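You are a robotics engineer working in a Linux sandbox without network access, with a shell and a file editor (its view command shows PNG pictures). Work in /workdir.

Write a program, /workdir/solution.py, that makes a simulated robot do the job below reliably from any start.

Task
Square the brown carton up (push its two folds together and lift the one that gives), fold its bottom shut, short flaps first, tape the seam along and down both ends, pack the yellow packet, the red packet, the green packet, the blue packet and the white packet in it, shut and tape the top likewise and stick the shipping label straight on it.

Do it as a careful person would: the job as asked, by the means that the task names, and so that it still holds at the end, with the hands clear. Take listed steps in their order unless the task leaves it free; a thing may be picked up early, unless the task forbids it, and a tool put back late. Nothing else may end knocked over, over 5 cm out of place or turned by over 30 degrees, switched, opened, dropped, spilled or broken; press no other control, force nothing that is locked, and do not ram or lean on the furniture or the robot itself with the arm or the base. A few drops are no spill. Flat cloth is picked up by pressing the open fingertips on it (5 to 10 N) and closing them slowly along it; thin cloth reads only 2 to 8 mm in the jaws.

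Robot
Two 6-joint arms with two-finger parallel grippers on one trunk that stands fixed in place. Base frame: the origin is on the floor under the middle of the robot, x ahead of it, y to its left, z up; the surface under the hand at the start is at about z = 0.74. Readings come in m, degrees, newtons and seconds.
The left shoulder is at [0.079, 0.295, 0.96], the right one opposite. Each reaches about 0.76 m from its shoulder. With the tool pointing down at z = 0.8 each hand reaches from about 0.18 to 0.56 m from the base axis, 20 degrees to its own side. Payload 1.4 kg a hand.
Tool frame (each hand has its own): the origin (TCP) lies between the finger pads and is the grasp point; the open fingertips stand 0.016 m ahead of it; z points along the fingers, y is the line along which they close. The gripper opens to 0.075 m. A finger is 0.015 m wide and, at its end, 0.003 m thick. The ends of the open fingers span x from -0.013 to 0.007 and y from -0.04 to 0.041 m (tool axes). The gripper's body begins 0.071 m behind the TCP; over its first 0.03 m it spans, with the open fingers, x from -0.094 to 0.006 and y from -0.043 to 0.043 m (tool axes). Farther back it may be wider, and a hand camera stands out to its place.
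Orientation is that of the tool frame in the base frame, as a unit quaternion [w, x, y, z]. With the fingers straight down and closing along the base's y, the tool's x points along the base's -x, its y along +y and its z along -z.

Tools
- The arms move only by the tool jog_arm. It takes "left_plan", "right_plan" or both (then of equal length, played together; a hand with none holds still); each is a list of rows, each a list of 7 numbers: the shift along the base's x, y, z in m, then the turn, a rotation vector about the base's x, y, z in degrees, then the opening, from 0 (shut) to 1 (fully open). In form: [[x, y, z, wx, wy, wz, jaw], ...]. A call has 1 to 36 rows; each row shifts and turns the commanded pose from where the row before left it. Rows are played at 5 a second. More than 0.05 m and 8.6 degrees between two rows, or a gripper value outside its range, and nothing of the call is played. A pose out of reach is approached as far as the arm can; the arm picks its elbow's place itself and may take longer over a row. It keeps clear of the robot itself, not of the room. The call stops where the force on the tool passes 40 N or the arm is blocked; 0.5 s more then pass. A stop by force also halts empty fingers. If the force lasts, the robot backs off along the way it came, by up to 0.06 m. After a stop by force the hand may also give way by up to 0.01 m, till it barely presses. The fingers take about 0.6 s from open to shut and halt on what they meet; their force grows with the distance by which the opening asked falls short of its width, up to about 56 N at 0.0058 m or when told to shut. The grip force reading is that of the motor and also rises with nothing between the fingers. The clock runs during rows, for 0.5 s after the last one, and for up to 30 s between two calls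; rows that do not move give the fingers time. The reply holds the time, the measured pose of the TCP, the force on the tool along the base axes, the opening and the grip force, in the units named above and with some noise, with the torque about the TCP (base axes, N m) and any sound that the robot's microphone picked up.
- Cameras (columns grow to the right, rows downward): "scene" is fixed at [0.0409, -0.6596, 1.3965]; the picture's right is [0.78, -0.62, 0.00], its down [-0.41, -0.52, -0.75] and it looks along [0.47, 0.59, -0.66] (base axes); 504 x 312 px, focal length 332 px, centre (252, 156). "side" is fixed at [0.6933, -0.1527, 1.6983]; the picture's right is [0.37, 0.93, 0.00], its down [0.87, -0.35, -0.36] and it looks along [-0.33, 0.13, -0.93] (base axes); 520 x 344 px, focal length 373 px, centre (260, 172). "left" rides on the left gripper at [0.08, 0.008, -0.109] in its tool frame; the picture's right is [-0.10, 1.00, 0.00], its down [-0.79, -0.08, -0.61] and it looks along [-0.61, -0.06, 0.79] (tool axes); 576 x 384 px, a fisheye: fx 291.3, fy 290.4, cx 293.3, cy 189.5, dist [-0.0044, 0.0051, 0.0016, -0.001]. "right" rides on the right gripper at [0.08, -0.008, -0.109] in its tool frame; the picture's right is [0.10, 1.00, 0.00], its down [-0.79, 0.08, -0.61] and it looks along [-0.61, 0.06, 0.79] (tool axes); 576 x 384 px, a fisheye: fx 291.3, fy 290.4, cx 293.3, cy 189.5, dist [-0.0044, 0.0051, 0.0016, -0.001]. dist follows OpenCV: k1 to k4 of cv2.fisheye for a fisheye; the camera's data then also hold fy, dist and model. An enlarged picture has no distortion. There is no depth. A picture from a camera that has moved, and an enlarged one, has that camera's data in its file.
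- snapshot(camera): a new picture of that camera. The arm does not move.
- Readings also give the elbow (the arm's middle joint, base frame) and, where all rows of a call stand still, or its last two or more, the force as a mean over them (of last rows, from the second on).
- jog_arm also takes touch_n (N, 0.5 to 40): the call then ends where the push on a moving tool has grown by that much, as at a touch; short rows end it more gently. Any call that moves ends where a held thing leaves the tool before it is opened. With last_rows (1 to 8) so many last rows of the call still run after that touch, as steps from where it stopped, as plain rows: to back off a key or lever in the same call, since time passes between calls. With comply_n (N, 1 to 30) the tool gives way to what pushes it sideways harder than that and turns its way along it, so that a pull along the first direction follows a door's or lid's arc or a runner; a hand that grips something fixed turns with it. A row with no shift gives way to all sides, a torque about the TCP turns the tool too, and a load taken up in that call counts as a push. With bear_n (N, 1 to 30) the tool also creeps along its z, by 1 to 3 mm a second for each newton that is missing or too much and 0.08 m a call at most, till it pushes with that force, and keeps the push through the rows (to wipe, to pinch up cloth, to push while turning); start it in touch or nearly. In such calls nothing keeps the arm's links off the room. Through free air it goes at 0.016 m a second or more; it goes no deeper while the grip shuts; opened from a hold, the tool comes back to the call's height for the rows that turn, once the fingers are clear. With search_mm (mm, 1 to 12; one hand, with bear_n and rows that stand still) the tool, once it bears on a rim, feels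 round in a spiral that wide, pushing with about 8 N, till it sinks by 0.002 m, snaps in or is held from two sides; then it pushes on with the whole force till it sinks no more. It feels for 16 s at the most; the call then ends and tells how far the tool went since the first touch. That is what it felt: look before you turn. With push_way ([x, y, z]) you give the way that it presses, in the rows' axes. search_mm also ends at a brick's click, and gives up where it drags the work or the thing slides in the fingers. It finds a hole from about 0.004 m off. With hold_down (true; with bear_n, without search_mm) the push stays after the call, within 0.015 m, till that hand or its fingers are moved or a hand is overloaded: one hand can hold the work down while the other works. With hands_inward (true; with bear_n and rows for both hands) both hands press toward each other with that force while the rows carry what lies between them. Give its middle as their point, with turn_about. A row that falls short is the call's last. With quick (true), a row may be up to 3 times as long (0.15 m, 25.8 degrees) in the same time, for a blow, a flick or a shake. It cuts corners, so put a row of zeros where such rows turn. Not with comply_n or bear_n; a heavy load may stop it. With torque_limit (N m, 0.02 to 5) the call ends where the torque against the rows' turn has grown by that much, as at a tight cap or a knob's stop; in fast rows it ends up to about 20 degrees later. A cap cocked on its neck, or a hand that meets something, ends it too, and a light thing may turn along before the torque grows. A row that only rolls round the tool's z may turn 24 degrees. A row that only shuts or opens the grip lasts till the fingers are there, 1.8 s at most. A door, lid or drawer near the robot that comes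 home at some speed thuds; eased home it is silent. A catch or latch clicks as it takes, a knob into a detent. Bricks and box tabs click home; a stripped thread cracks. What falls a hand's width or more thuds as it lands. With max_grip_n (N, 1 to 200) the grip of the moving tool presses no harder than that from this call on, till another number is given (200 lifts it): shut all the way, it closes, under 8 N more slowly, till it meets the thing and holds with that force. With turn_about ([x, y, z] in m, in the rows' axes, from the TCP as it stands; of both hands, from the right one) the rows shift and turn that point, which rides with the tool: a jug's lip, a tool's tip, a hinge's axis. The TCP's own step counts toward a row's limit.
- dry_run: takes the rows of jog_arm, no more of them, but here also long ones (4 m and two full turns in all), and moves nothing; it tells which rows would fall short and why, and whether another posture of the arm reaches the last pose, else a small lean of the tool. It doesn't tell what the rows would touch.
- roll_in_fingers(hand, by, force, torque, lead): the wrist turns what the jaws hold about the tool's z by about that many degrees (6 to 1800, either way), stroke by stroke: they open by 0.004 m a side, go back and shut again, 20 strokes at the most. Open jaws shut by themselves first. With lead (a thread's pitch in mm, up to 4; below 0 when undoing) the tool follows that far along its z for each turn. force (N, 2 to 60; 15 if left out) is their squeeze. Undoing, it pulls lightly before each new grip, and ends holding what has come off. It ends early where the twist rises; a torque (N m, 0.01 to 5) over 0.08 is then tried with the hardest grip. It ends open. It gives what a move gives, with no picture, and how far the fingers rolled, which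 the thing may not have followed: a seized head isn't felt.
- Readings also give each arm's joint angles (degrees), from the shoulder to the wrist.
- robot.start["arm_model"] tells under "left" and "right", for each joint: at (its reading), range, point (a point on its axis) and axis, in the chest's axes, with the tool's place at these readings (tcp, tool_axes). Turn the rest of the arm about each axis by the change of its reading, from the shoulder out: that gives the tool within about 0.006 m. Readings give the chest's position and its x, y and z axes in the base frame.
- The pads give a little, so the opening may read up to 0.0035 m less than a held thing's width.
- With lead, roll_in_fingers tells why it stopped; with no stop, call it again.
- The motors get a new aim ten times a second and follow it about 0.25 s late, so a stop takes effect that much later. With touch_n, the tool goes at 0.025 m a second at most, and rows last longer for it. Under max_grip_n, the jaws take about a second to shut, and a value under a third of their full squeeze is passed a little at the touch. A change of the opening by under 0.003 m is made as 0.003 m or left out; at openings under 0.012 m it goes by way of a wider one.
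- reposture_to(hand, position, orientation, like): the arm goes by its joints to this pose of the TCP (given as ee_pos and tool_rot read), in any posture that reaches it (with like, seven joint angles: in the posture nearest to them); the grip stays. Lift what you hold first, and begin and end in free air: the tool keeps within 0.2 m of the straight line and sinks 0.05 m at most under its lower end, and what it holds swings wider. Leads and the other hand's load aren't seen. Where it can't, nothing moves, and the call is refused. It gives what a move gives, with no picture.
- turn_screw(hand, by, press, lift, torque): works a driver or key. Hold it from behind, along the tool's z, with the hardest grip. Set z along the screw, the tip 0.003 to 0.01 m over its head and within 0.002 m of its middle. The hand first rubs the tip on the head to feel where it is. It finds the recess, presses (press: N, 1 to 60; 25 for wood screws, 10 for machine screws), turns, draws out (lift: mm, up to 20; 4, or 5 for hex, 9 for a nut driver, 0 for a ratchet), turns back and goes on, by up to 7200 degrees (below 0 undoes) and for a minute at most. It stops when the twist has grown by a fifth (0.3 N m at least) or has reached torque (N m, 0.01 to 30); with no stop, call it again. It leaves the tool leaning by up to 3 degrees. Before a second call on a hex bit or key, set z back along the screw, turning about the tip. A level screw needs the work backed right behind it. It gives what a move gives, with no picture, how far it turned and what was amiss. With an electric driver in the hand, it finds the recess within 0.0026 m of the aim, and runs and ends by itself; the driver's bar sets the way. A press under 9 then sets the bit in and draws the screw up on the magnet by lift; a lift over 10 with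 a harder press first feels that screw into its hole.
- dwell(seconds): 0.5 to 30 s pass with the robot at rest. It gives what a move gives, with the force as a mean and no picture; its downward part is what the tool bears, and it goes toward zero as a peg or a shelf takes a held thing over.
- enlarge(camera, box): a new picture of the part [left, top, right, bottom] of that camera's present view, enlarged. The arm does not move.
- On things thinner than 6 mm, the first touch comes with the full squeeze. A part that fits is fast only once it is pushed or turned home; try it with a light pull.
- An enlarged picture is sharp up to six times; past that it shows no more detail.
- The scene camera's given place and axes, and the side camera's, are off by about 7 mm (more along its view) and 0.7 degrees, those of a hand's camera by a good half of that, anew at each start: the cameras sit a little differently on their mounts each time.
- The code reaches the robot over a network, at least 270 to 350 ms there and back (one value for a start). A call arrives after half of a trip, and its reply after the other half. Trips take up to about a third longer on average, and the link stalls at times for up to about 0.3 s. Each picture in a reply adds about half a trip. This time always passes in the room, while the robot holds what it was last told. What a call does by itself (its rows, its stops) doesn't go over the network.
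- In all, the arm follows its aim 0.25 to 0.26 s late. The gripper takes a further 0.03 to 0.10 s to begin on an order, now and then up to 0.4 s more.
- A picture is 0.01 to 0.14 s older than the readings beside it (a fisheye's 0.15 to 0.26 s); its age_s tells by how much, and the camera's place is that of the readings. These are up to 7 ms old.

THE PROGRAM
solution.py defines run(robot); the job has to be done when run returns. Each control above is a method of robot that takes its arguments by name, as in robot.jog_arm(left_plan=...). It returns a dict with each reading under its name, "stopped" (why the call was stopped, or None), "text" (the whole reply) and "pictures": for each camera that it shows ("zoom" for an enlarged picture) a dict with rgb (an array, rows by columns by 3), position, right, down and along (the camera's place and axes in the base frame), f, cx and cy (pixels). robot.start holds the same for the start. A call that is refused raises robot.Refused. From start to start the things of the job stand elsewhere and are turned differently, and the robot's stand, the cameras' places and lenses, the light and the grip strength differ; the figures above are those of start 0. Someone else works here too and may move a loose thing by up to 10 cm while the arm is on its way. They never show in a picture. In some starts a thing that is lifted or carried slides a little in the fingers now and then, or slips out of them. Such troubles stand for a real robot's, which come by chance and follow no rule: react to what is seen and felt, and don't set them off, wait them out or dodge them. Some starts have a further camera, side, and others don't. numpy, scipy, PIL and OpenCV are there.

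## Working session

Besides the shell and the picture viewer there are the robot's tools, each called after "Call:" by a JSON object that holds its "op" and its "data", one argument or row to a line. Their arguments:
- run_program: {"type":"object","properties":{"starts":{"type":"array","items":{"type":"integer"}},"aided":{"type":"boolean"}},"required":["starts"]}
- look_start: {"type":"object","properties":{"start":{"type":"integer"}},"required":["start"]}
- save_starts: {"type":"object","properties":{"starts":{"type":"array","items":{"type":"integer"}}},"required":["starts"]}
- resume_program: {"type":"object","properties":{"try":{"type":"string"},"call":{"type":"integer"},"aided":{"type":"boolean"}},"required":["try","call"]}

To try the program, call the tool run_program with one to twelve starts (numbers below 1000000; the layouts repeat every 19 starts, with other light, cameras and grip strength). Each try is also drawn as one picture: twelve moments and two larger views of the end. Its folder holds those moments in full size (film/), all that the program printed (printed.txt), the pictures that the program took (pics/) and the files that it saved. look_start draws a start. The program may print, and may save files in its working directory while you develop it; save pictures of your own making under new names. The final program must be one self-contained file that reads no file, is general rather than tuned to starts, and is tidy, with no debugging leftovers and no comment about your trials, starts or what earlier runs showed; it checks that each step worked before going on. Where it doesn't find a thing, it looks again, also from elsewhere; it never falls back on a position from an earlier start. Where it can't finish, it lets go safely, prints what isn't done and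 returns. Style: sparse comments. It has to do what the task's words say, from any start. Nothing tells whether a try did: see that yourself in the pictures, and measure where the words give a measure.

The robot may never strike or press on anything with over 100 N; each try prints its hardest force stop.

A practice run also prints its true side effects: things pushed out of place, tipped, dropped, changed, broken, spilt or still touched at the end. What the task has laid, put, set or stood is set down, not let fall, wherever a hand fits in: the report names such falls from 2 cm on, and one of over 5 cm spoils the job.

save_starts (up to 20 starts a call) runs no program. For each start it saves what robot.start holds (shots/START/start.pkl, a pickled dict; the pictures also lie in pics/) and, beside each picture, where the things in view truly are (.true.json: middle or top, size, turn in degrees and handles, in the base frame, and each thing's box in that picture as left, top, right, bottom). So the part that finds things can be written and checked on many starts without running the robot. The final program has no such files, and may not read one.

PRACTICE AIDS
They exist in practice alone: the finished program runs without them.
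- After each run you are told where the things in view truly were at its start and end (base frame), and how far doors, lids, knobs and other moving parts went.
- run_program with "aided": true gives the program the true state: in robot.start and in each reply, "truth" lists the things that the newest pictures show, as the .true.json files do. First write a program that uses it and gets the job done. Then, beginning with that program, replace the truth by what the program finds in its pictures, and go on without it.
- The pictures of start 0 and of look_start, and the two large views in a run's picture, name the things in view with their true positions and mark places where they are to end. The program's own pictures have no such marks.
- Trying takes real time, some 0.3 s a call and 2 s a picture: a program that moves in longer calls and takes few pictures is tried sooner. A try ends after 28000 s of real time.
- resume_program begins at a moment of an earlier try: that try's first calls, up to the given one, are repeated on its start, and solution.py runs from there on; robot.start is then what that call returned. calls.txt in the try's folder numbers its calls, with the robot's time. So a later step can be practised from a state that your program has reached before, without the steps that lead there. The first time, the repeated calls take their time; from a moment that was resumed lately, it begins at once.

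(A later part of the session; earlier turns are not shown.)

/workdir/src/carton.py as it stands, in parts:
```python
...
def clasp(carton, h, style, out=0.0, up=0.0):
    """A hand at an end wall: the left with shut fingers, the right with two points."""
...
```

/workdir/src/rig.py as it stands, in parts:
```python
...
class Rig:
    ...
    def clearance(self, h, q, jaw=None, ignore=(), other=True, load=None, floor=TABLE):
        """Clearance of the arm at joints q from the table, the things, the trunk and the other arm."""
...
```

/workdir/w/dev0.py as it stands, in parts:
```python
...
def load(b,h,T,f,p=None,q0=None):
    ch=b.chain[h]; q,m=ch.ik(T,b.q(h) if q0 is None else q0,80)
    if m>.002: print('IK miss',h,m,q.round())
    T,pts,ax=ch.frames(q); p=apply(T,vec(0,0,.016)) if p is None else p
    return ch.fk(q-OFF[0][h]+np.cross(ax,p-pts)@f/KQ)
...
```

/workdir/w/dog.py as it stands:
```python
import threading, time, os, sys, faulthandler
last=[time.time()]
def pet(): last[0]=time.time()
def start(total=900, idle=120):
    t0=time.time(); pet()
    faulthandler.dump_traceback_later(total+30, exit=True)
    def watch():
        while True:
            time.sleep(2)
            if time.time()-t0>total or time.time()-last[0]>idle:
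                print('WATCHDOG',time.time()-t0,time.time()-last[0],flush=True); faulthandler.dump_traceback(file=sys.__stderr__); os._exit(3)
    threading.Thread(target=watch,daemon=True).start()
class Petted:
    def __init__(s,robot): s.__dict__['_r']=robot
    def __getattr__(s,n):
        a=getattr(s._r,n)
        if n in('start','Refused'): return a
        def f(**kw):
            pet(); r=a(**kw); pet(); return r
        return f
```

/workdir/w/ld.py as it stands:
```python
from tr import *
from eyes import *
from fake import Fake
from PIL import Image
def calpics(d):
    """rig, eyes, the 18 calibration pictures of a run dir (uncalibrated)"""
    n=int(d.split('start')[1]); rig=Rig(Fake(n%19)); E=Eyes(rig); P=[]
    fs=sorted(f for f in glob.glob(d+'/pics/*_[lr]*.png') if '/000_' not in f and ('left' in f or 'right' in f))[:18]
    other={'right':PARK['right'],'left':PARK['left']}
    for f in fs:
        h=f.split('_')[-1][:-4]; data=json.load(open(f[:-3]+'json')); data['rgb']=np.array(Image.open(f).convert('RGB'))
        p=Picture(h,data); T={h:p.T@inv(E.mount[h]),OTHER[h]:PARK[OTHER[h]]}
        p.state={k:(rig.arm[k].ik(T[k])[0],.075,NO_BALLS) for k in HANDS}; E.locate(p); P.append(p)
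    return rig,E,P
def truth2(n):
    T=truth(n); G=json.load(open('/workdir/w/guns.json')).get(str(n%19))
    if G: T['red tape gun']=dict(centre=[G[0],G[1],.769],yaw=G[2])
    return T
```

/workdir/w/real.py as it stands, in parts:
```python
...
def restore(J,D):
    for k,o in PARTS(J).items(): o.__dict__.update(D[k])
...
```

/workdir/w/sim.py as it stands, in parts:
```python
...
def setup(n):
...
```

```bash
cd /workdir/runs; for s in 0 1 3 5 8 9; do echo "#### $s"; grep -E '^==|!!|STOPPED|>>' 080_start$s/log.txt | cut -c1-220; done; awk '/== step 5/,0' 080_start0/log.txt | cut -c1-200 | head -60
```

```text
#### 0
== step 1 laying the tape gun ready call 41 t118
== step 2 making room call 55 t139
== step 3 squaring the carton call 77 t190
== step 4 standing it up call 106 t256
== step 5 folding the bottom call 134 t330
!! TROUBLE folding the bottom : stopped in row 16 (left hand): the force on the tool passed its limit at 40 N (the readings are from after the stop); the commanded pose is now the measured one ['fold:63', 'fold_flaps:349
   >> 426s ["left hand out of reach, approached as far as the arm can: row 1 (row 1: the arm can't take that pose from this posture; short by 0.0 m and 4.0 degrees)"]
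!! in recover left hand out of reach, approached as far as the arm can: row 1 (row 1: the arm can't take that pose from this posture; short by 0.0 m and 4.0 degrees)
!! TROUBLE folding the bottom : the fingers missed the flap ['fold:63', 'fold_flaps:349', 'fold_far:322', 'pinch_corner:301', 'require:26'] call 170
!! TROUBLE folding the bottom : there is no room to slide the carton ['fold:62', 'place_for:215', 'slide:194', 'clasping:187', 'first_that_fits:14', 'require:26'] call 178
STOPPED at step 5
#### 1
== step 1 laying the tape gun ready call 41 t117
== step 2 making room call 55 t138
== step 3 squaring the carton call 58 t141
== step 4 standing it up call 87 t198
== step 5 folding the bottom call 115 t267
!! TROUBLE folding the bottom : the far flap does not stay folded ['fold:63', 'fold_flaps:350', 'require:26'] call 151
!! TROUBLE folding the bottom : there is no room to slide the carton ['fold:62', 'place_for:215', 'slide:194', 'clasping:187', 'first_that_fits:14', 'require:26'] call 159
!! TROUBLE folding the bottom : there is no room to slide the carton ['fold:62', 'place_for:215', 'slide:194', 'clasping:187', 'first_that_fits:14', 'require:26'] call 167
STOPPED at step 5
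#### 3
== step 1 laying the tape gun ready call 41 t116
== step 2 making room call 55 t137
== step 3 squaring the carton call 97 t234
== step 4 standing it up call 126 t306
== step 5 folding the bottom call 140 t347
!! TROUBLE folding the bottom : the near flap does not stay folded ['fold:63', 'fold_flaps:347', 'require:26'] call 179
!! TROUBLE folding the bottom : a long flap springs back too far ['fold:63', 'fold_flaps:355', 'require:26'] call 218
!! TROUBLE folding the bottom : there is no room to slide the carton ['fold:62', 'place_for:215', 'slide:194', 'clasping:187', 'first_that_fits:14', 'require:26'] call 226
STOPPED at step 5
#### 5
== step 1 laying the tape gun ready call 41 t118
== step 2 making room call 55 t141
== step 3 squaring the carton call 97 t240
== step 4 standing it up call 126 t309
== step 5 folding the bottom call 140 t351
!! TROUBLE folding the bottom : a long flap springs back too far ['fold:63', 'fold_flaps:355', 'require:26'] call 182
!! TROUBLE folding the bottom : the near flap does not stay folded ['fold:63', 'fold_flaps:347', 'require:26'] call 229
   >> 748s ["left hand out of reach, approached as far as the arm can: row 1 (row 1: the arm can't take that pose from this posture; short by 0.0 m and 3.0 degrees)"]
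!! TROUBLE folding the bottom : left hand out of reach, approached as far as the arm can: row 1 (row 1: the arm can't take that pose from this posture; short by 0.0 m and 3.0 degrees) ['fold:63', 'fold_flaps:349', 'fold_
STOPPED at step 5
#### 8
== step 1 laying the tape gun ready call 41 t118
== step 2 making room call 55 t142
== step 3 squaring the carton call 68 t169
== step 4 standing it up call 97 t233
== step 5 folding the bottom call 125 t310
!! TROUBLE folding the bottom : the far flap does not stay folded ['fold:63', 'fold_flaps:350', 'require:26'] call 161
!! TROUBLE folding the bottom : there is no room to slide the carton ['fold:62', 'place_for:215', 'slide:194', 'clasping:187', 'first_that_fits:14', 'require:26'] call 169
!! TROUBLE folding the bottom : there is no room to slide the carton ['fold:62', 'place_for:215', 'slide:194', 'clasping:187', 'first_that_fits:14', 'require:26'] call 177
STOPPED at step 5
#### 9
== step 1 laying the tape gun ready call 41 t120
== step 2 making room call 55 t143
== step 3 squaring the carton call 68 t170
== step 4 standing it up call 97 t233
== step 5 folding the bottom call 125 t308
!! TROUBLE folding the bottom : the near flap does not stay folded ['fold:63', 'fold_flaps:347', 'require:26'] call 150
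!! TROUBLE folding the bottom : stopped in row 16 (left hand): the force on the tool passed its limit at 41 N (the readings are from after the stop); the commanded pose is now the measured one ['fold:63', 'fold_flaps:349
!! TROUBLE folding the bottom : there is no room to slide the carton ['fold:62', 'place_for:215', 'slide:194', 'clasping:187', 'first_that_fits:14', 'require:26'] call 211
STOPPED at step 5
== step 5 folding the bottom call 134 t330
    #135  r[ 0.501 -0.304  0.998] e[-4  4  1] 1° F[-9  3 -4]
    #136  l[ 0.254 -0.087  0.996] e[-4  1  0] 1° F[0 1 4]
    #138  l[ 0.323 -0.151  0.903] e[-3 -2  7] 1° F[0 1 6] r[ 0.431 -0.242  0.899] e[-5  5  2] 2° F[ 4 -1  4] tilt90 bW=92 lB=115 lW=88 rB=118 rW=88
    #140  l[ 0.311 -0.142  1.033] e[-3 -4 -3] 1° F[ 1  0 -3] r[ 0.447 -0.26   1.032] e[-1 -1 -4] 1° F[ 1  1 -3] tilt90 bW=92 lB=61 lW=88 rB=63 rW=88
    #141  l[ 0.263 -0.128  1.052] e[-3 -3 -3] 0° F[ 0 -1 -4]
    #143  r[ 0.384 -0.29   1.063] e[ 0  1 -3] 1° F[ 4 -3  2]
  #144 fit True q0.64 (0.398 -0.179 -40 sh8 S e59 n0 f0) err[ 5 -1 -1] dyaw1.1 tilt90 bW=92 lB=61 lW=88 rB=63 rW=88 cpu0.2
    #145  l[ 0.226 -0.146  1.007] e[-5  6 -6] 2° F[0 0 3]
    #146  r[ 0.422 -0.196  1.049] e[1 3 2] 1° F[-7  1 -4]
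    #147  r[ 0.373 -0.112  0.921] e[-2  2  7] 2° F[-1  0  6]
    #148  l[ 0.279 -0.189  0.978] e[ 0  4 -2] 1° F[-3  7 -2]
    #149  l[ 0.278 -0.191  0.979] e[-1  2 -2] 1° F[-1  7  0]
    #150  l[ 0.303 -0.163  0.967] e[-1  0  1] 3° F[-2 -1  5]
    #152  l[ 0.315 -0.153  0.948] e[ 2 -1  5] 3° F[ 0 -1  6] r[ 0.448 -0.217  1.024] e[ 4  1 -3] 1° F[ 0  0 -3] tilt91 bW=89 fB=68 lB=88 lW=91 rB=89 rW=91
    #153  l[ 0.298 -0.168  0.972] e[-4 -2  4] 2° F[ 0 -1  0]
    #154  l[ 0.299 -0.165  0.968] e[-3  0  0] 0° F[ 0  0 -4]
    #155  l[ 0.272 -0.12   0.992] e[-1 -3  3] 1° F[ 3 -4  0]
    #156  l[ 0.297 -0.077  1.033] e[ 1 -1 -1] 1° F[ 0  0 -3]
    #158  r[ 0.402 -0.245  1.092] e[2 2 1] 1° F[ 6 -2  3]
  #159 fit True q0.66 (0.390 -0.183 -43 sh8 S e90 n31 f0) err[ 5  0 -1] dyaw0.6 tilt90 bW=90 fB=33 lB=85 lW=90 rB=86 rW=90 cpu0.2
    #160  l[ 0.347 -0.031  1.03 ] e[-3 -4  3] 2° F[-4  4 -4]
    #161  l[ 0.381 -0.059  0.976] e[-6  2 -2] 1° F[-5  5 -2]
    #162  l[ 0.383 -0.06   0.976] e[-4  1 -1] 1° F[-3  3  0]
    #163  l[ 0.35  -0.134  0.985] e[0 0 0] 0° F[-1  1  6]
!! TROUBLE folding the bottom : stopped in row 16 (left hand): the force on the tool passed its limit at 40 N (the readings are from after the stop); the commanded pose is now the measured one ['fold:
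   t422 l p[ 0.334 -0.132  0.987] e[0. 0. 0.] er0.0 F[-0.6  0.8  6.5] o0.0118 g18 q[ 77  34  98 -19 159 -31]
   t422 r p[ 0.397 -0.252  1.105] e[2. 2. 1.] er0.7 F[ 0.7  0.6 -0.3] o0.0750 g0 q[-13   3  85  81  58  90]
   >> 426s ["left hand out of reach, approached as far as the arm can: row 1 (row 1: the arm can't take that pose from this posture; short by 0.0 m and 4.0 degrees)"]
    #166  l[ 0.349 -0.133  0.987] e[0 0 0] 0° F[-1  0  0]
!! in recover left hand out of reach, approached as far as the arm can: row 1 (row 1: the arm can't take that pose from this posture; short by 0.0 m and 4.0 degrees)
    #167  l[ 0.357 -0.023  1.019] e[ 6  4 -7] 2° F[ 3 -5  2]
    #169  l[ 0.386 -0.055  0.975] e[-2  6 -3] 1° F[-6  4 -2]
    #170  l[ 0.387 -0.057  0.975] e[ 0  4 -2] 1° F[-1  1  0]
!! TROUBLE folding the bottom : the fingers missed the flap ['fold:63', 'fold_flaps:349', 'fold_far:322', 'pinch_corner:301', 'require:26'] call 170
   t436 l p[ 0.378 -0.05   0.987] e[-0.  4. -2.] er1.0 F[-1.1  0.8  0.2] o0.0000 g0 q[49 13 99 23 95  5]
   t436 r p[ 0.397 -0.252  1.105] e[2. 2. 1.] er0.7 F[1.  0.6 0.2] o0.0750 g0 q[-13   3  85  81  58  90]
    #173  l[ 0.372 -0.043  1.049] e[ 3 -2 -1] 1° F[ 1 -1 -3]
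    #174  r[ 0.391 -0.26   1.166] e[-1  1 -5] 1° F[ 0 -1 -3]
    #175  l[ 0.34  -0.056  1.039] e[ 2  1 -1] 1° F[-8  3 -4]
    #177  r[ 0.406 -0.29   1.055] e[-1  3  1] 1° F[-1  1  3]
  #178 fit True q0.71 (0.366 -0.233 -38 sh8 S e90 n33 f18) err[ 3 -2 -1] dyaw1.3 tilt90 bB=19 bW=90 fB=31 lB=85 lW=90 rB=85 rW=90 cpu0.2
!! TROUBLE folding the bottom : there is no room to slide the carton ['fold:62', 'place_for:215', 'slide:194', 'clasping:187', 'first_that_fits:14', 'require:26'] call 178
   t449 l p[ 0.341 -0.045  1.052] e[ 2.  1. -1.] er1.1 F[-6.7  1.7 -2. ] o0.0750 g0 q[ 34  15  88  54  54 101]
   t449 r p[ 0.401 -0.3    1.066] e[-1.  3.  1.] er1.0 F[-1.2  1.1  3.3] o0.0750 g0 q[-26   4  99  76  45 103]
    #181  l[ 0.343 -0.034  1.117] e[ 0 -1  1] 1° F[-6  1 -3]
    #182  r[ 0.397 -0.311  1.127] e[ 2  2 -2] 1° F[ 2 -3  1]
    #183  l[ 0.271 -0.123  1.081] e[-3  0 -1] 1° F[ 5 -6  4]
    #185  r[ 0.382 -0.328  1.067] e[6 2 4] 2° F[0 1 2]
  #186 fit True q0.63 (0.371 -0.233 -38 sh8 S e90 n30 f20) err[ 8 -2 -1] dyaw1.2 tilt90 bB=19 bW=90 fB=31 lB=85 lW=90 rB=85 rW=90 cpu0.2
   now (0.371 -0.233 -38 sh8 S e90 n30 f20) err[ 8 -2 -1] dyaw1.2 tilt90 bB=19 bW=90 fB=31 lB=85 lW=90 rB=85 rW=90
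STOPPED at step 5
```

```bash
cd /workdir; awk '/^def flaps/,/^def getgun/' w/dev0.py | head -60; awk '/== step 5/,0' runs/080_start5/log.txt | cut -c1-200 | sed -n 12,36p; awk '/== step 5/,0' runs/077_start1/log.txt | cut -c1-200 | head -40; grep ' fit ' runs/080_start{0,1,3,5}/log.txt | grep -v 'e[1-9]' | cut -c1-170
```

```text
def flaps(b,c,yaw,tag='a'):
    u=level(yaw); v=np.cross(Z,u); SG={'left':-1,'right':1}
    b.jaw={'left':0,'right':0}
    def P(h,a,w,z,t,fw,x): return fix(b,h,soft(b,h,tip(c+u*a+v*w+Z*z,rot(u,fw)@tool(-Z+u*tn(t),x))))
    def S(h,th,r=.06): return P(h,SG[h]*(.126-r*sn(th)),-.025,r*cs(th),-SG[h]*(30-15*max(0,th)/120),15*(h=='right'),-v)
    def both(f,args,**kw): b.play({h:[f(h,*a) for a in args] for h in SG},**kw)
    Q=lambda h,a,z,t:P(h,SG[h]*a,-.025,z,-SG[h]*t,20*(h=='right'),-v)
    G={}
    for h in SG:
        T=tip(c+u*SG[h]*.17-v*.025+Z*.07,rot(u,20*(h=='right'))@tool(-Z-SG[h]*u*tn(25),-v)); G[h]=b.chain[h].fk(near(b.chain[h],T,vec(60,10,100,40,90,90) if h=='left' else vec(0,30,70,70,80,-40),keep=7)[0])
    jgo(b,G)
    both(S,[(-15,.065)])
    both(S,[(t,) for t in range(0,121,15)],step=.01); rep(b)
    both(Q,[(.075,.03,20),(.09,.11,25)],step=.02); c,yaw=cpose(b,c,yaw); u=level(yaw); v=np.cross(Z,u)
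    H=lambda a,w,z,t=35,fw=25: P('right',a,w,z,-t,fw,-u)
    def G(sg,phi,back=0,off=0):
        hinge=c+sg*v*.0865; R=tool(-Z+u*tn(62),-u); return about(hinge,u,sg*phi)@pose(hinge-u*.097+Z*.062-R[:,2]*back+sg*v*off,R)
    N=lambda *a: fix(b,'left',G(-1,*a)); F=lambda *a: fix(b,'left',G(1,*a))
    b.go('left',shifted(b.cmd['left'],-u*.1),show=False)
    jgo(b,{'left':G(-1,0,.07)},jaw={'left':.55})
    b.go2([N(0,.07),N(0,.05)],[H(.03,0,.12,25,30),H(-.06,.03,.11,30,30)])
    b.go2([N(0,.02),N(0)],[H(-.06,.035,.04),H(-.06,.035,-.014)],step=.015)
    b.go('left',N(0),jaw=0,hold=5,max_grip_n=15); rep(b); b.zoomat('side',c,.2,tag+'0')
    b.go('left',[N(p) for p in(15,30,45)],turn=5); rep(b)
    b.go2([N(55),N(65),N(73)],[H(-.055,.045,.01),H(-.04,.045,.05),H(.06,0,.10,25,30)]); rep(b)
    b.go('right',[H(.075,-.035,.06,15,20),H(.075,-.035,.026,15,20)]); rep(b)
    b.go('left',[N(73,0,.002),N(70,0,.006),N(66,0,.008)],jaw=.5,hold=2); b.go('left',N(66,.07,.008)); rep(b)
    b.go('right',H(.075,-.04,-.006,15,20),step=.01); c,yaw=cpose(b,c,yaw); u=level(yaw); v=np.cross(Z,u); b.zoomat('side',c,.2,tag+'1')
    jgo(b,{'left':G(1,0,.07)},jaw={'left':.55})
    b.go('left',[F(0,.02),F(0)],step=.015,show=False)
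    b.go('left',F(0),jaw=0,hold=5,max_grip_n=15); rep(b)
    b.go('left',[F(p) for p in(10,20,40,60,80)],turn=5); rep(b); b.zoomat('side',c,.2,tag+'2')
    b.go('left',[F(60),F(42)],turn=6); b.go('left',F(42),jaw=.55,hold=3); c,yaw=cpose(b,c,yaw); u=level(yaw); v=np.cross(Z,u)
    b.go('left',F(42,.07),show=False)
    L=lambda a,w,z: P('left',a,w,z,28,0,-u)
    b.go('left',[L(-.085,.012,.085)],jaw=1)
    b.go('left',[L(-.085,.01,.04),L(-.085,0,-.006)],step=.012); rep(b)
    b.go('right',[H(.1,-.03,.06,15,20),H(.18,0,.09,0,25)]); b.zoomat('side',c,.2,tag+'3')
    return cpose(b,c,yaw)
def standup(b,c,yaw,c1,yaw1,far=.1355,psi=60):
    dep=far+.0505
    u0=level(yaw); p0=vec(c[0],c[1],.74)+np.cross(Z,u0)*far; p1=vec(c1[0],c1[1],.74)-np.cross(Z,level(yaw1))*.088
    def G(th,bend,back=0,dz=0,entry=False):
        k=th/90; u=level(yaw+(yaw1-yaw)*k*k); v=np.cross(Z,u); piv=p0+(p1-p0)*k; hinge=piv-v*dep+Z*.175
        M=about(piv,u,-th); p=hinge-v*.068-u*.045; z=v*cs(psi)+u*sn(psi)
        T=M@about(p if entry else hinge,u,-bend)@pose(p,tool(z,np.cross(Z,z)))
        return shifted(T,-T[:3,2]*back+Z*dz)
    jgo(b,{'left':G(0,15,.11,dz=.08,entry=True),'right':pose(vec(.3,-.5,.98),DOWN)},jaw={'left':.55})
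    b.go('left',[fix(b,'left',G(0,12,.1,entry=True))])
    b.go('left',fix(b,'left',G(0,12,entry=True)),step=.015); rep(b)
    b.go('left',b.cmd['left'],0,hold=6,max_grip_n=25)
    for ths in(range(0,46,5),range(50,91,5)):
        b.go('left',[fix(b,'left',G(t,15*(1-t/90))) for t in ths],step=.015); rep(b)
    b.go('left',b.cmd['left'],.45,hold=4)
    b.go('left',fix(b,'left',G(90,0,.03,dz=.05)),step=.01)
from arm import Arm
AR={h:Arm(h,START['arm_model'][h],np.array(START['chest position'])) for h in('left','right')}
def getgun(b,gf,G=pose(vec(.34,-.472,.769),rot(Z,5))):
    #154  l[ 0.298 -0.189  0.979] e[-1  6 -2] 1° F[-2  8 -1]
    #155  l[ 0.298 -0.193  0.981] e[-1  2  0] 0° F[-2  5  0]
    #156  l[ 0.324 -0.164  0.967] e[0 2 2] 3° F[-1  0  5]
    #158  l[ 0.333 -0.157  0.961] e[ 0 -1 18] 5° F[ 1 -1  6] r[ 0.468 -0.218  1.028] e[3 3 1] 0° F[-3  1 -3] tilt96 bW=92 fB=63 lB=89 lW=88 rB=87 rW=88
    #159  l[ 0.32  -0.171  0.975] e[-2 -2  7] 2° F[ 0 -1  0]
    #160  l[ 0.321 -0.168  0.97 ] e[-1  0  2] 1° F[-1 -1 -1]
    #161  l[ 0.295 -0.122  0.993] e[ 2 -2  4] 1° F[ 2 -4  0]
    #162  l[0.356 0.004 1.077] e[ 2  1 -1] 1° F[-1 -1 -4]
    #164  r[ 0.418 -0.312  1.077] e[ 2 -1 -1] 1° F[ 5 -5  2]
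  #165 fit True q0.80 (0.415 -0.192 -46 sh3 S e90 n30 f0) err[ 3  0 -1] dyaw-0.1 tilt90 bW=92 fB=30 lB=88 lW=88 rB=81 rW=88 cpu0.2
    #166  l[ 0.382 -0.036  1.028] e[-1 -1  2] 2° F[-4  6 -3]
    #167  l[ 0.414 -0.066  0.976] e[-4  4 -1] 1° F[-5  6 -3]
    #168  l[ 0.416 -0.068  0.978] e[-2  3  1] 1° F[-4  4  1]
    #169  l[ 0.384 -0.128  0.973] e[  1 -23  32] 20° F[-6  5 22]
    #170  l[ 0.401 -0.097  0.977] e[ 6 -3 11] 4° F[ 2 -4  1]
    #171  l[ 0.395 -0.092  0.968] e[1 2 3] 1° F[-1  4  0]
    #172  l[ 0.345 -0.084  0.995] e[ 1 -2 -1] 1° F[ 2 -8  0]
    #173  l[ 0.384 -0.077  1.042] e[ 2  1 -1] 1° F[ 0  0 -4]
    #175  r[ 0.418 -0.267  1.085] e[0 2 1] 1° F[ 5 -4  3]
  #176 fit True q0.54 (0.406 -0.223 -40 sh3 S e90 n30 f53) err[ 2 -2 -1] dyaw1.0 tilt90 bB=8 bW=90 fB=22 lB=83 lW=90 rB=83 rW=90 cpu0.2
    #177  r[ 0.392 -0.289  1.023] e[4 1 3] 1° F[-7  2 -4]
    #178  r[ 0.398 -0.285  1.018] e[ 4 -1 -1] 0° F[-1  0 -3]
    #179  l[ 0.269 -0.133  0.999] e[-2  1  0] 1° F[0 0 3]
    #181  r[ 0.421 -0.333  1.036] e[ 0 -1 -1] 1° F[ 4 -4  2]
  #182 fit True q0.79 (0.443 -0.173 -34 sh3 S e90 n20 f36) err[ 6  0 -1] dyaw1.2 tilt90 bB=8 bW=90 fB=22 fT=3 lB=83 lW=90 rB=83 rW=90 cpu0.2
== step 5 folding the bottom call 112 t261
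    #113  r[ 0.492 -0.293  0.997] e[2 2 1] 1° F[-7  1 -2]
    #114  l[ 0.245 -0.069  0.998] e[-3  3  2] 2° F[0 1 2]
    #116  l[ 0.313 -0.134  0.904] e[-1  0  7] 1° F[-2  0  5] r[ 0.414 -0.229  0.901] e[-8  3  4] 2° F[2 1 4] tilt90 bW=92 lB=112 lW=88 rB=117 rW=88
    #118  l[ 0.303 -0.125  1.034] e[ 0 -3 -3] 1° F[ 1  0 -4] r[ 0.436 -0.247  1.033] e[ 0 -3 -3] 1° F[ 3  1 -1] tilt90 bW=92 lB=59 lW=88 rB=62 rW=88
    #119  l[ 0.257 -0.115  1.05 ] e[-1  0  1] 1° F[-5  9 -5]
    #121  r[ 0.372 -0.275  1.068] e[ 0  0 -3] 1° F[ 4 -4  2]
  #122 fit True q0.70 (0.384 -0.158 -41 sh0 S e66 n0 f0) err[ 3  4 -1] dyaw0.7 tilt90 bW=92 lB=59 lW=88 rB=62 rW=88 cpu0.2
    #123  l[ 0.216 -0.125  1.01 ] e[-2  2 -4] 1° F[ 1 -5  1]
    #124  r[ 0.409 -0.176  1.047] e[3 1 1] 1° F[-7  1 -4]
    #125  r[ 0.358 -0.092  0.921] e[-4  0  6] 2° F[-1 -1  7]
    #126  l[ 0.264 -0.163  0.98 ] e[-1  5 -1] 1° F[-3  6 -1]
    #127  l[ 0.264 -0.166  0.983] e[0 2 2] 0° F[-1 -2  1]
    #128  l[ 0.29  -0.138  0.969] e[0 1 4] 3° F[ 0 -2  6]
    #130  l[ 0.301 -0.128  0.948] e[2 1 5] 3° F[0 0 6] r[ 0.431 -0.197  1.024] e[ 3  0 -3] 1° F[ 2  0 -2] tilt90 bB=-2 bW=88 fB=68 lB=88 lW=92 rB=89 rW=92
    #131  r[ 0.41  -0.232  0.953] e[-7  1  0] 2° F[ 4 -1  2]
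    #132  l[ 0.292 -0.132  0.958] e[-3  1  2] 1° F[ 0  0 -3]
    #133  l[ 0.277 -0.087  0.97 ] e[ 2 -1  4] 1° F[ 3 -4 -2]
    #134  r[ 0.414 -0.231  0.928] e[0 5 7] 2° F[0 0 8]
    #135  l[ 0.285 -0.058  1.026] e[-1  0  1] 1° F[ 0  0 -4]
  #136 fit True q0.93 (0.382 -0.162 -46 sh0 S e90 n90 f0) err[ 5 -2 -1] dyaw0.2 tilt90 bW=89 fB=90 lB=90 lW=91 rB=90 rW=91 cpu0.1
    #137  l[ 0.348 -0.007  1.029] e[-2 -3  3] 2° F[-4  4 -4]
    #138  l[ 0.38  -0.037  0.976] e[-5  3 -1] 1° F[-6  4 -3]
    #139  l[ 0.383 -0.039  0.977] e[-2  2  0] 1° F[ 1 -2  2]
    #140  l[ 0.361 -0.064  0.966] e[0 0 1] 1° F[0 0 0]
    #141  l[ 0.36  -0.062  0.966] e[0 2 1] 0° F[ 0  0 -2]
    #142  l[ 0.309 -0.054  0.996] e[-2 -2 -1] 1° F[ 1 -4 -1]
    #143  l[ 0.339 -0.092  1.016] e[7 0 4] 2° F[-5  6 -5]
    #144  l[ 0.332 -0.09   0.933] e[ 8 10 12] 4° F[ 0  2 17]
    #145  r[ 0.504 -0.292  1.018] e[-3 -1  1] 1° F[-2  1 -1]
    #146  r[ 0.298 -0.288  0.999] e[-1 -2 -4] 1° F[ 3 -4  0]
    #148  r[ 0.39  -0.328  0.98 ] e[0 1 1] 1° F[-5  3  0]
  #149 fit True q0.88 (0.377 -0.158 -44 sh0 S e90 n90 f90) err[ 3  6 -1] dyaw0.5 tilt90 bB=78 bW=91 fB=90 lB=90 lW=89 rB=90 rW=89 cpu0.1
   now (0.377 -0.158 -44 sh0 S e90 n90 f90) err[ 3  6 -1] dyaw0.5 tilt90 bB=78 bW=91 fB=90 lB=90 lW=89 rB=90 rW=89
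== step 6 taping the bottom call 152 t362
    #153  r[ 0.35  -0.508  0.846] e[-1  0  0] 1° F[0 0 2]
  #154 see gun False  
  #154 see gun False  
    #155  l[0.271 0.473 0.986] e[1 3 2] 1° F[1 0 2]
    #156  r[ 0.342 -0.475  0.935] e[-1 -4 -6] 1° F[ 1  0 -3]
runs/080_start0/log.txt:  #38 fit True q0.89 (0.378 -0.185 -88 sh87 L e0 n0 f0) err[-1 -1  1] dyaw0.9 tilt0 bW=178 cpu0.1
runs/080_start0/log.txt:  #81 fit True q0.88 (0.380 -0.185 -88 sh87 L e0 n0 f0) err[ 1 -1  1] dyaw0.7 tilt0 bW=178 cpu0.1
runs/080_start0/log.txt:  #103 fit True q0.88 (0.381 -0.195 -89 sh3 L e0 n0 f0) err[ 4 -2 -1] dyaw-0.9 tilt0 bW=95 lW=85 rW=85 cpu0.2
runs/080_start0/log.txt:  #120 fit True q0.83 (0.390 -0.197 -84 sh3 L e0 n0 f0) err[2 3 0] dyaw0.4 tilt0 bW=97 lW=83 rW=83 cpu0.1
runs/080_start0/log.txt:  #131 fit True q0.87 (0.398 -0.180 -42 sh8 S e0 n0 f0) err[ 4 -1 -1] dyaw0.2 tilt90 bW=98 lW=82 rW=82 cpu0.1
runs/080_start1/log.txt:  #38 fit True q0.88 (0.353 -0.114 -90 sh87 L e0 n0 f0) err[-2  1  1] dyaw-0.4 tilt0 bW=178 cpu0.1
runs/080_start1/log.txt:  #62 fit True q0.87 (0.352 -0.115 -90 sh87 L e0 n0 f0) err[-3  0  1] dyaw-0.4 tilt0 bW=178 cpu0.1
runs/080_start1/log.txt:  #84 fit True q0.87 (0.356 -0.129 -92 sh4 L e0 n0 f0) err[2 0 0] dyaw0.3 tilt0 bW=96 lW=84 rW=84 cpu0.1
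runs/080_start1/log.txt:  #101 fit True q0.77 (0.392 -0.193 -81 sh4 L e0 n0 f0) err[0 6 0] dyaw0.1 tilt0 bW=100 lW=80 rW=80 cpu0.1
runs/080_start1/log.txt:  #112 fit True q0.87 (0.398 -0.173 -42 sh11 S e0 n0 f0) err[ 3  3 -1] dyaw-0.0 tilt90 bW=101 lW=79 rW=79 cpu0.1
runs/080_start3/log.txt:  #38 fit True q0.90 (0.455 -0.268 -90 sh87 L e0 n0 f0) err[ 0 -3  1] dyaw0.1 tilt0 bW=178 cpu0.1
runs/080_start3/log.txt:  #101 fit True q0.90 (0.459 -0.268 -90 sh87 L e0 n0 f0) err[ 2 -2  1] dyaw-0.2 tilt0 bW=178 cpu0.1
runs/080_start3/log.txt:  #123 fit True q0.78 (0.458 -0.304 -94 sh2 L e0 n0 f0) err[ 3 -4 -1] dyaw-1.2 tilt0 bW=94 lW=86 rW=86 cpu0.2
runs/080_start3/log.txt:  #137 fit True q0.84 (0.410 -0.185 -43 sh1 S e0 n0 f0) err[ 5 -4 -1] dyaw0.3 tilt90 bW=91 lW=89 rW=89 cpu0.1
runs/080_start3/log.txt:  #154 fit True q0.71 (0.402 -0.162 -35 sh1 S e0 n0 f0) err[ 3 -2 -1] dyaw-1.1 tilt90 bW=95 lW=85 rW=85 cpu0.1
runs/080_start5/log.txt:  #38 fit True q0.88 (0.411 -0.281 -92 sh87 L e0 n0 f0) err[ 0 -3  1] dyaw0.6 tilt0 bW=178 cpu0.1
runs/080_start5/log.txt:  #101 fit True q0.85 (0.412 -0.281 -93 sh87 L e0 n0 f0) err[ 1 -3  1] dyaw0.3 tilt0 bW=178 cpu0.1
runs/080_start5/log.txt:  #123 fit True q0.84 (0.412 -0.293 -95 sh4 L e0 n0 f0) err[ 4 -2 -1] dyaw-0.5 tilt0 bW=95 lW=85 rW=85 cpu0.2
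runs/080_start5/log.txt:  #137 fit True q0.80 (0.412 -0.183 -41 sh3 S e0 n0 f0) err[ 3 -3 -1] dyaw0.7 tilt90 bW=92 lW=88 rW=88 cpu0.1
```

```bash
cd /workdir
cat src/shapes.py | sed -n 1,75p; cat > w/t90.py <<'E'
from sim import *
import real
f,J=setup(0)
D=pickle.load(open('/workdir/runs/080_start0/fit178.pkl','rb'))[4]; rb=J.rig.robot; real.restore(J,D)
c=J.room.carton; print(c, J.spot)
for h in HANDS:
  for style in [(tilt, lean) for lean in (0, 12, 24,-12) for tilt in (0, 8, 16, 24)]:
    P=np.array([clasp(c,h,style,.034,.05),clasp(c,h,style),clasp(J.spot,h,style)])
    q,m=J.rig.arm[h].ik(P)
    print(h,style,m.round(),(1000*J.rig.clearance(h,q,STROKE*(h=='right'),['carton'],False)).round(),q[1].round())
E
cd w; python3 t90.py
```

```text
from eyes import *

# ---------------------------------------------------------------- shapes

COLOURS = ('yellow', 'red', 'green', 'blue', 'white')
PACKET = vec(0.095, 0.05, 0.034)
HALF_LONG, HALF_SHORT, HALF_HIGH, SHUT, FLAP = 0.1238, 0.088, 0.0505, 0.053, 0.085
FLAT_SHEAR = 87
LABEL, FEEDER = vec(0.076, 0.114), vec(0.12, 0.118, 0.075)
ROLL, ROLLER = vec(0.035, 0.009, 0), vec(0.139, -0.05, 0)
GUN_BOXES = (((0.035, 0.009, 0), (0.106, 0.106, 0.058)), ((-0.087, -0.017, -0.003), (0.134, 0.024, 0.052)),
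             ((0.118, -0.036, 0), (0.07, 0.055, 0.058)))


def rectangle(x0, x1, y0, y1, z):
    return np.array([(x0, y0, z), (x1, y0, z), (x1, y1, z), (x0, y1, z)])


def circle(middle, radius, n=16):
    return np.array([middle + radius * level(360 * k / n) for k in range(n)])


def traced(corners, n):
    """A polygon with n points to each edge, so that it bends with the fisheye."""
    s = (np.arange(n) / n)[:, None]
    return (corners[:, None] * (1 - s) + np.roll(corners, -1, 0)[:, None] * s).reshape(-1, 3)


def prism(top, height, n=3):
    low = top - Z * height
    sides = [np.array([top[k - 1], top[k], low[k], low[k - 1]]) for k in range(len(top))]
    return [traced(p, n) for p in [top] + sides]


def block(size, middle=np.zeros(3), n=3):
    x, y, z = np.asarray(size) / 2
    return prism(rectangle(-x, x, -y, y, z) + middle, 2 * z, n)


def moved(shape, T):
    return [(kind, [apply(T, p) for p in polygons]) for kind, polygons in shape]


def packet_shape(colour, size=None):
    """Layers of (what shows there, polygons); without a size the packet lies print up."""
    body = block(PACKET if size is None else size)
    layers = [(colour + ' top', body[:1])] + ([] if colour == 'white' else [(colour + ' side', body)])
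    if size is None:
        stripe = traced(rectangle(-0.0475, 0.0475, -0.025, -0.014, 0.017), 3)
        layers += [('red' if colour in ('yellow', 'white') else 'white', [stripe]),
                   ('disc', [circle(vec(-0.03, 0.006, 0.017), 0.013)])]
    return layers


@dataclass(frozen=True)
class Carton:
    """Lying, its upper end faces the robot. The angles are those of the upper end's flaps."""
    x: float
    y: float
    yaw: float
    shear: float = 0
    standing: bool = False
    floored: bool = False
    near: float = 0
    far: float = 0
    ends: float = 0

    @property
    def deep(self):
        return SHUT if self.floored else HALF_HIGH + FLAP

    def at(self, z):
        return placed(self.x, self.y, z, self.yaw)

    def rim(self):
Carton(x=0.3659888013873564, y=-0.2333519054086739, yaw=-37.73380221641852, shear=8.224166799539606, standing=True, floored=False, near=33.192476238313375, far=18.334145357901864, ends=90) Carton(x=np.float64(0.392625), y=np.float64(-0.175), yaw=-41, shear=0, standing=True, floored=False, near=0, far=0, ends=0)
left (0, 0) [-1.  2. 13.] [93. 63. 88.] [ 68.  23. 108.  18. 107. 115.]
left (8, 0) [-1.  1. 13.] [94. 74. 99.] [ 66.  27.  98.  31. 102. 116.]
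left (16, 0) [-1.  1. 13.] [ 95.  85. 109.] [ 65.  32.  87.  44.  98. 116.]
left (24, 0) [-0.  2. 13.] [ 95.  95. 120.] [ 63.  39.  74.  58.  95. 115.]
left (0, 12) [ 0.  3. 15.] [78. 60. 84.] [ 72.  26. 100.  28. 117. 114.]
left (8, 12) [-2.  1. 13.] [86. 71. 93.] [ 70.  31.  89.  42. 114. 116.]
left (16, 12) [-3. -0. 11.] [ 93.  81. 103.] [ 69.  37.  76.  56. 110. 117.]
left (24, 12) [-3. -1. 10.] [ 94.  91. 113.] [ 68.  45.  61.  70. 106. 118.]
left (0, 24) [-0.  3. 16.] [61. 56. 65.] [ 75.  32.  91.  38. 128. 114.]
left (8, 24) [-4. -0. 12.] [67. 66. 74.] [ 74.  38.  78.  54. 124. 117.]
left (16, 24) [-6. -3.  9.] [74. 75. 82.] [ 73.  45.  63.  69. 120. 120.]
left (24, 24) [-8. -5.  6.] [82. 84. 89.] [ 71.  56.  42.  86. 116. 122.]
left (0, -12) [-3. -1. 10.] [92. 63. 91.] [ 64.  21. 115.   8.  96. 118.]
left (8, -12) [-2.  0. 12.] [ 95.  75. 102.] [ 62.  24. 106.  21.  91. 117.]
left (16, -12) [-0.  2. 14.] [ 96.  87. 114.] [ 60.  28.  96.  34.  87. 115.]
left (24, -12) [ 2.  4. 16.] [ 96.  97. 125.] [ 59.  34.  84.  47.  83. 113.]
right (0, 0) [-19.   8.   5.] [71. 85. 75.] [-6. 48. 59. 80. 86. 31.]
right (8, 0) [ 0. 19. 15.] [77. 97. 86.] [-4. 39. 71. 70. 90. 33.]
right (16, 0) [14. 29. 25.] [ 90. 109.  98.] [-3. 32. 82. 60. 95. 35.]
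right (24, 0) [25. 39. 33.] [103. 112. 111.] [ -0.  25.  92.  50. 100.  36.]
right (0, 12) [-10.  14.  13.] [70. 89. 79.] [-8. 44. 65. 75. 81. 29.]
right (8, 12) [ 8. 25. 23.] [ 82. 101.  91.] [-7. 36. 77. 64. 85. 31.]
right (16, 12) [20. 35. 32.] [ 95. 109. 104.] [-5. 28. 88. 54. 89. 33.]
right (24, 12) [31. 44. 41.] [109. 109. 117.] [-3. 22. 97. 44. 94. 35.]
right (0, 24) [-1. 19. 20.] [75. 93. 83.] [-10.  41.  71.  70.  76.  27.]
right (8, 24) [14. 30. 30.] [ 87. 106.  96.] [-9. 33. 83. 59. 80. 29.]
right (16, 24) [26. 40. 39.] [100. 106. 109.] [-7. 26. 93. 49. 84. 32.]
right (24, 24) [36. 50. 48.] [114. 106. 123.] [ -5.  19. 102.  39.  89.  35.]
right (0, -12) [-25.   2.  -6.] [73. 76. 67.] [-4. 52. 51. 87. 91. 34.]
right (8, -12) [-10.  13.   7.] [72. 92. 81.] [-2. 43. 65. 76. 95. 35.]
right (16, -12) [ 7. 23. 17.] [ 85. 104.  93.] [ -0.  36.  76.  66. 100.  37.]
right (24, -12) [19. 33. 26.] [ 98. 116. 106.] [  2.  29.  86.  56. 105.  38.]
```

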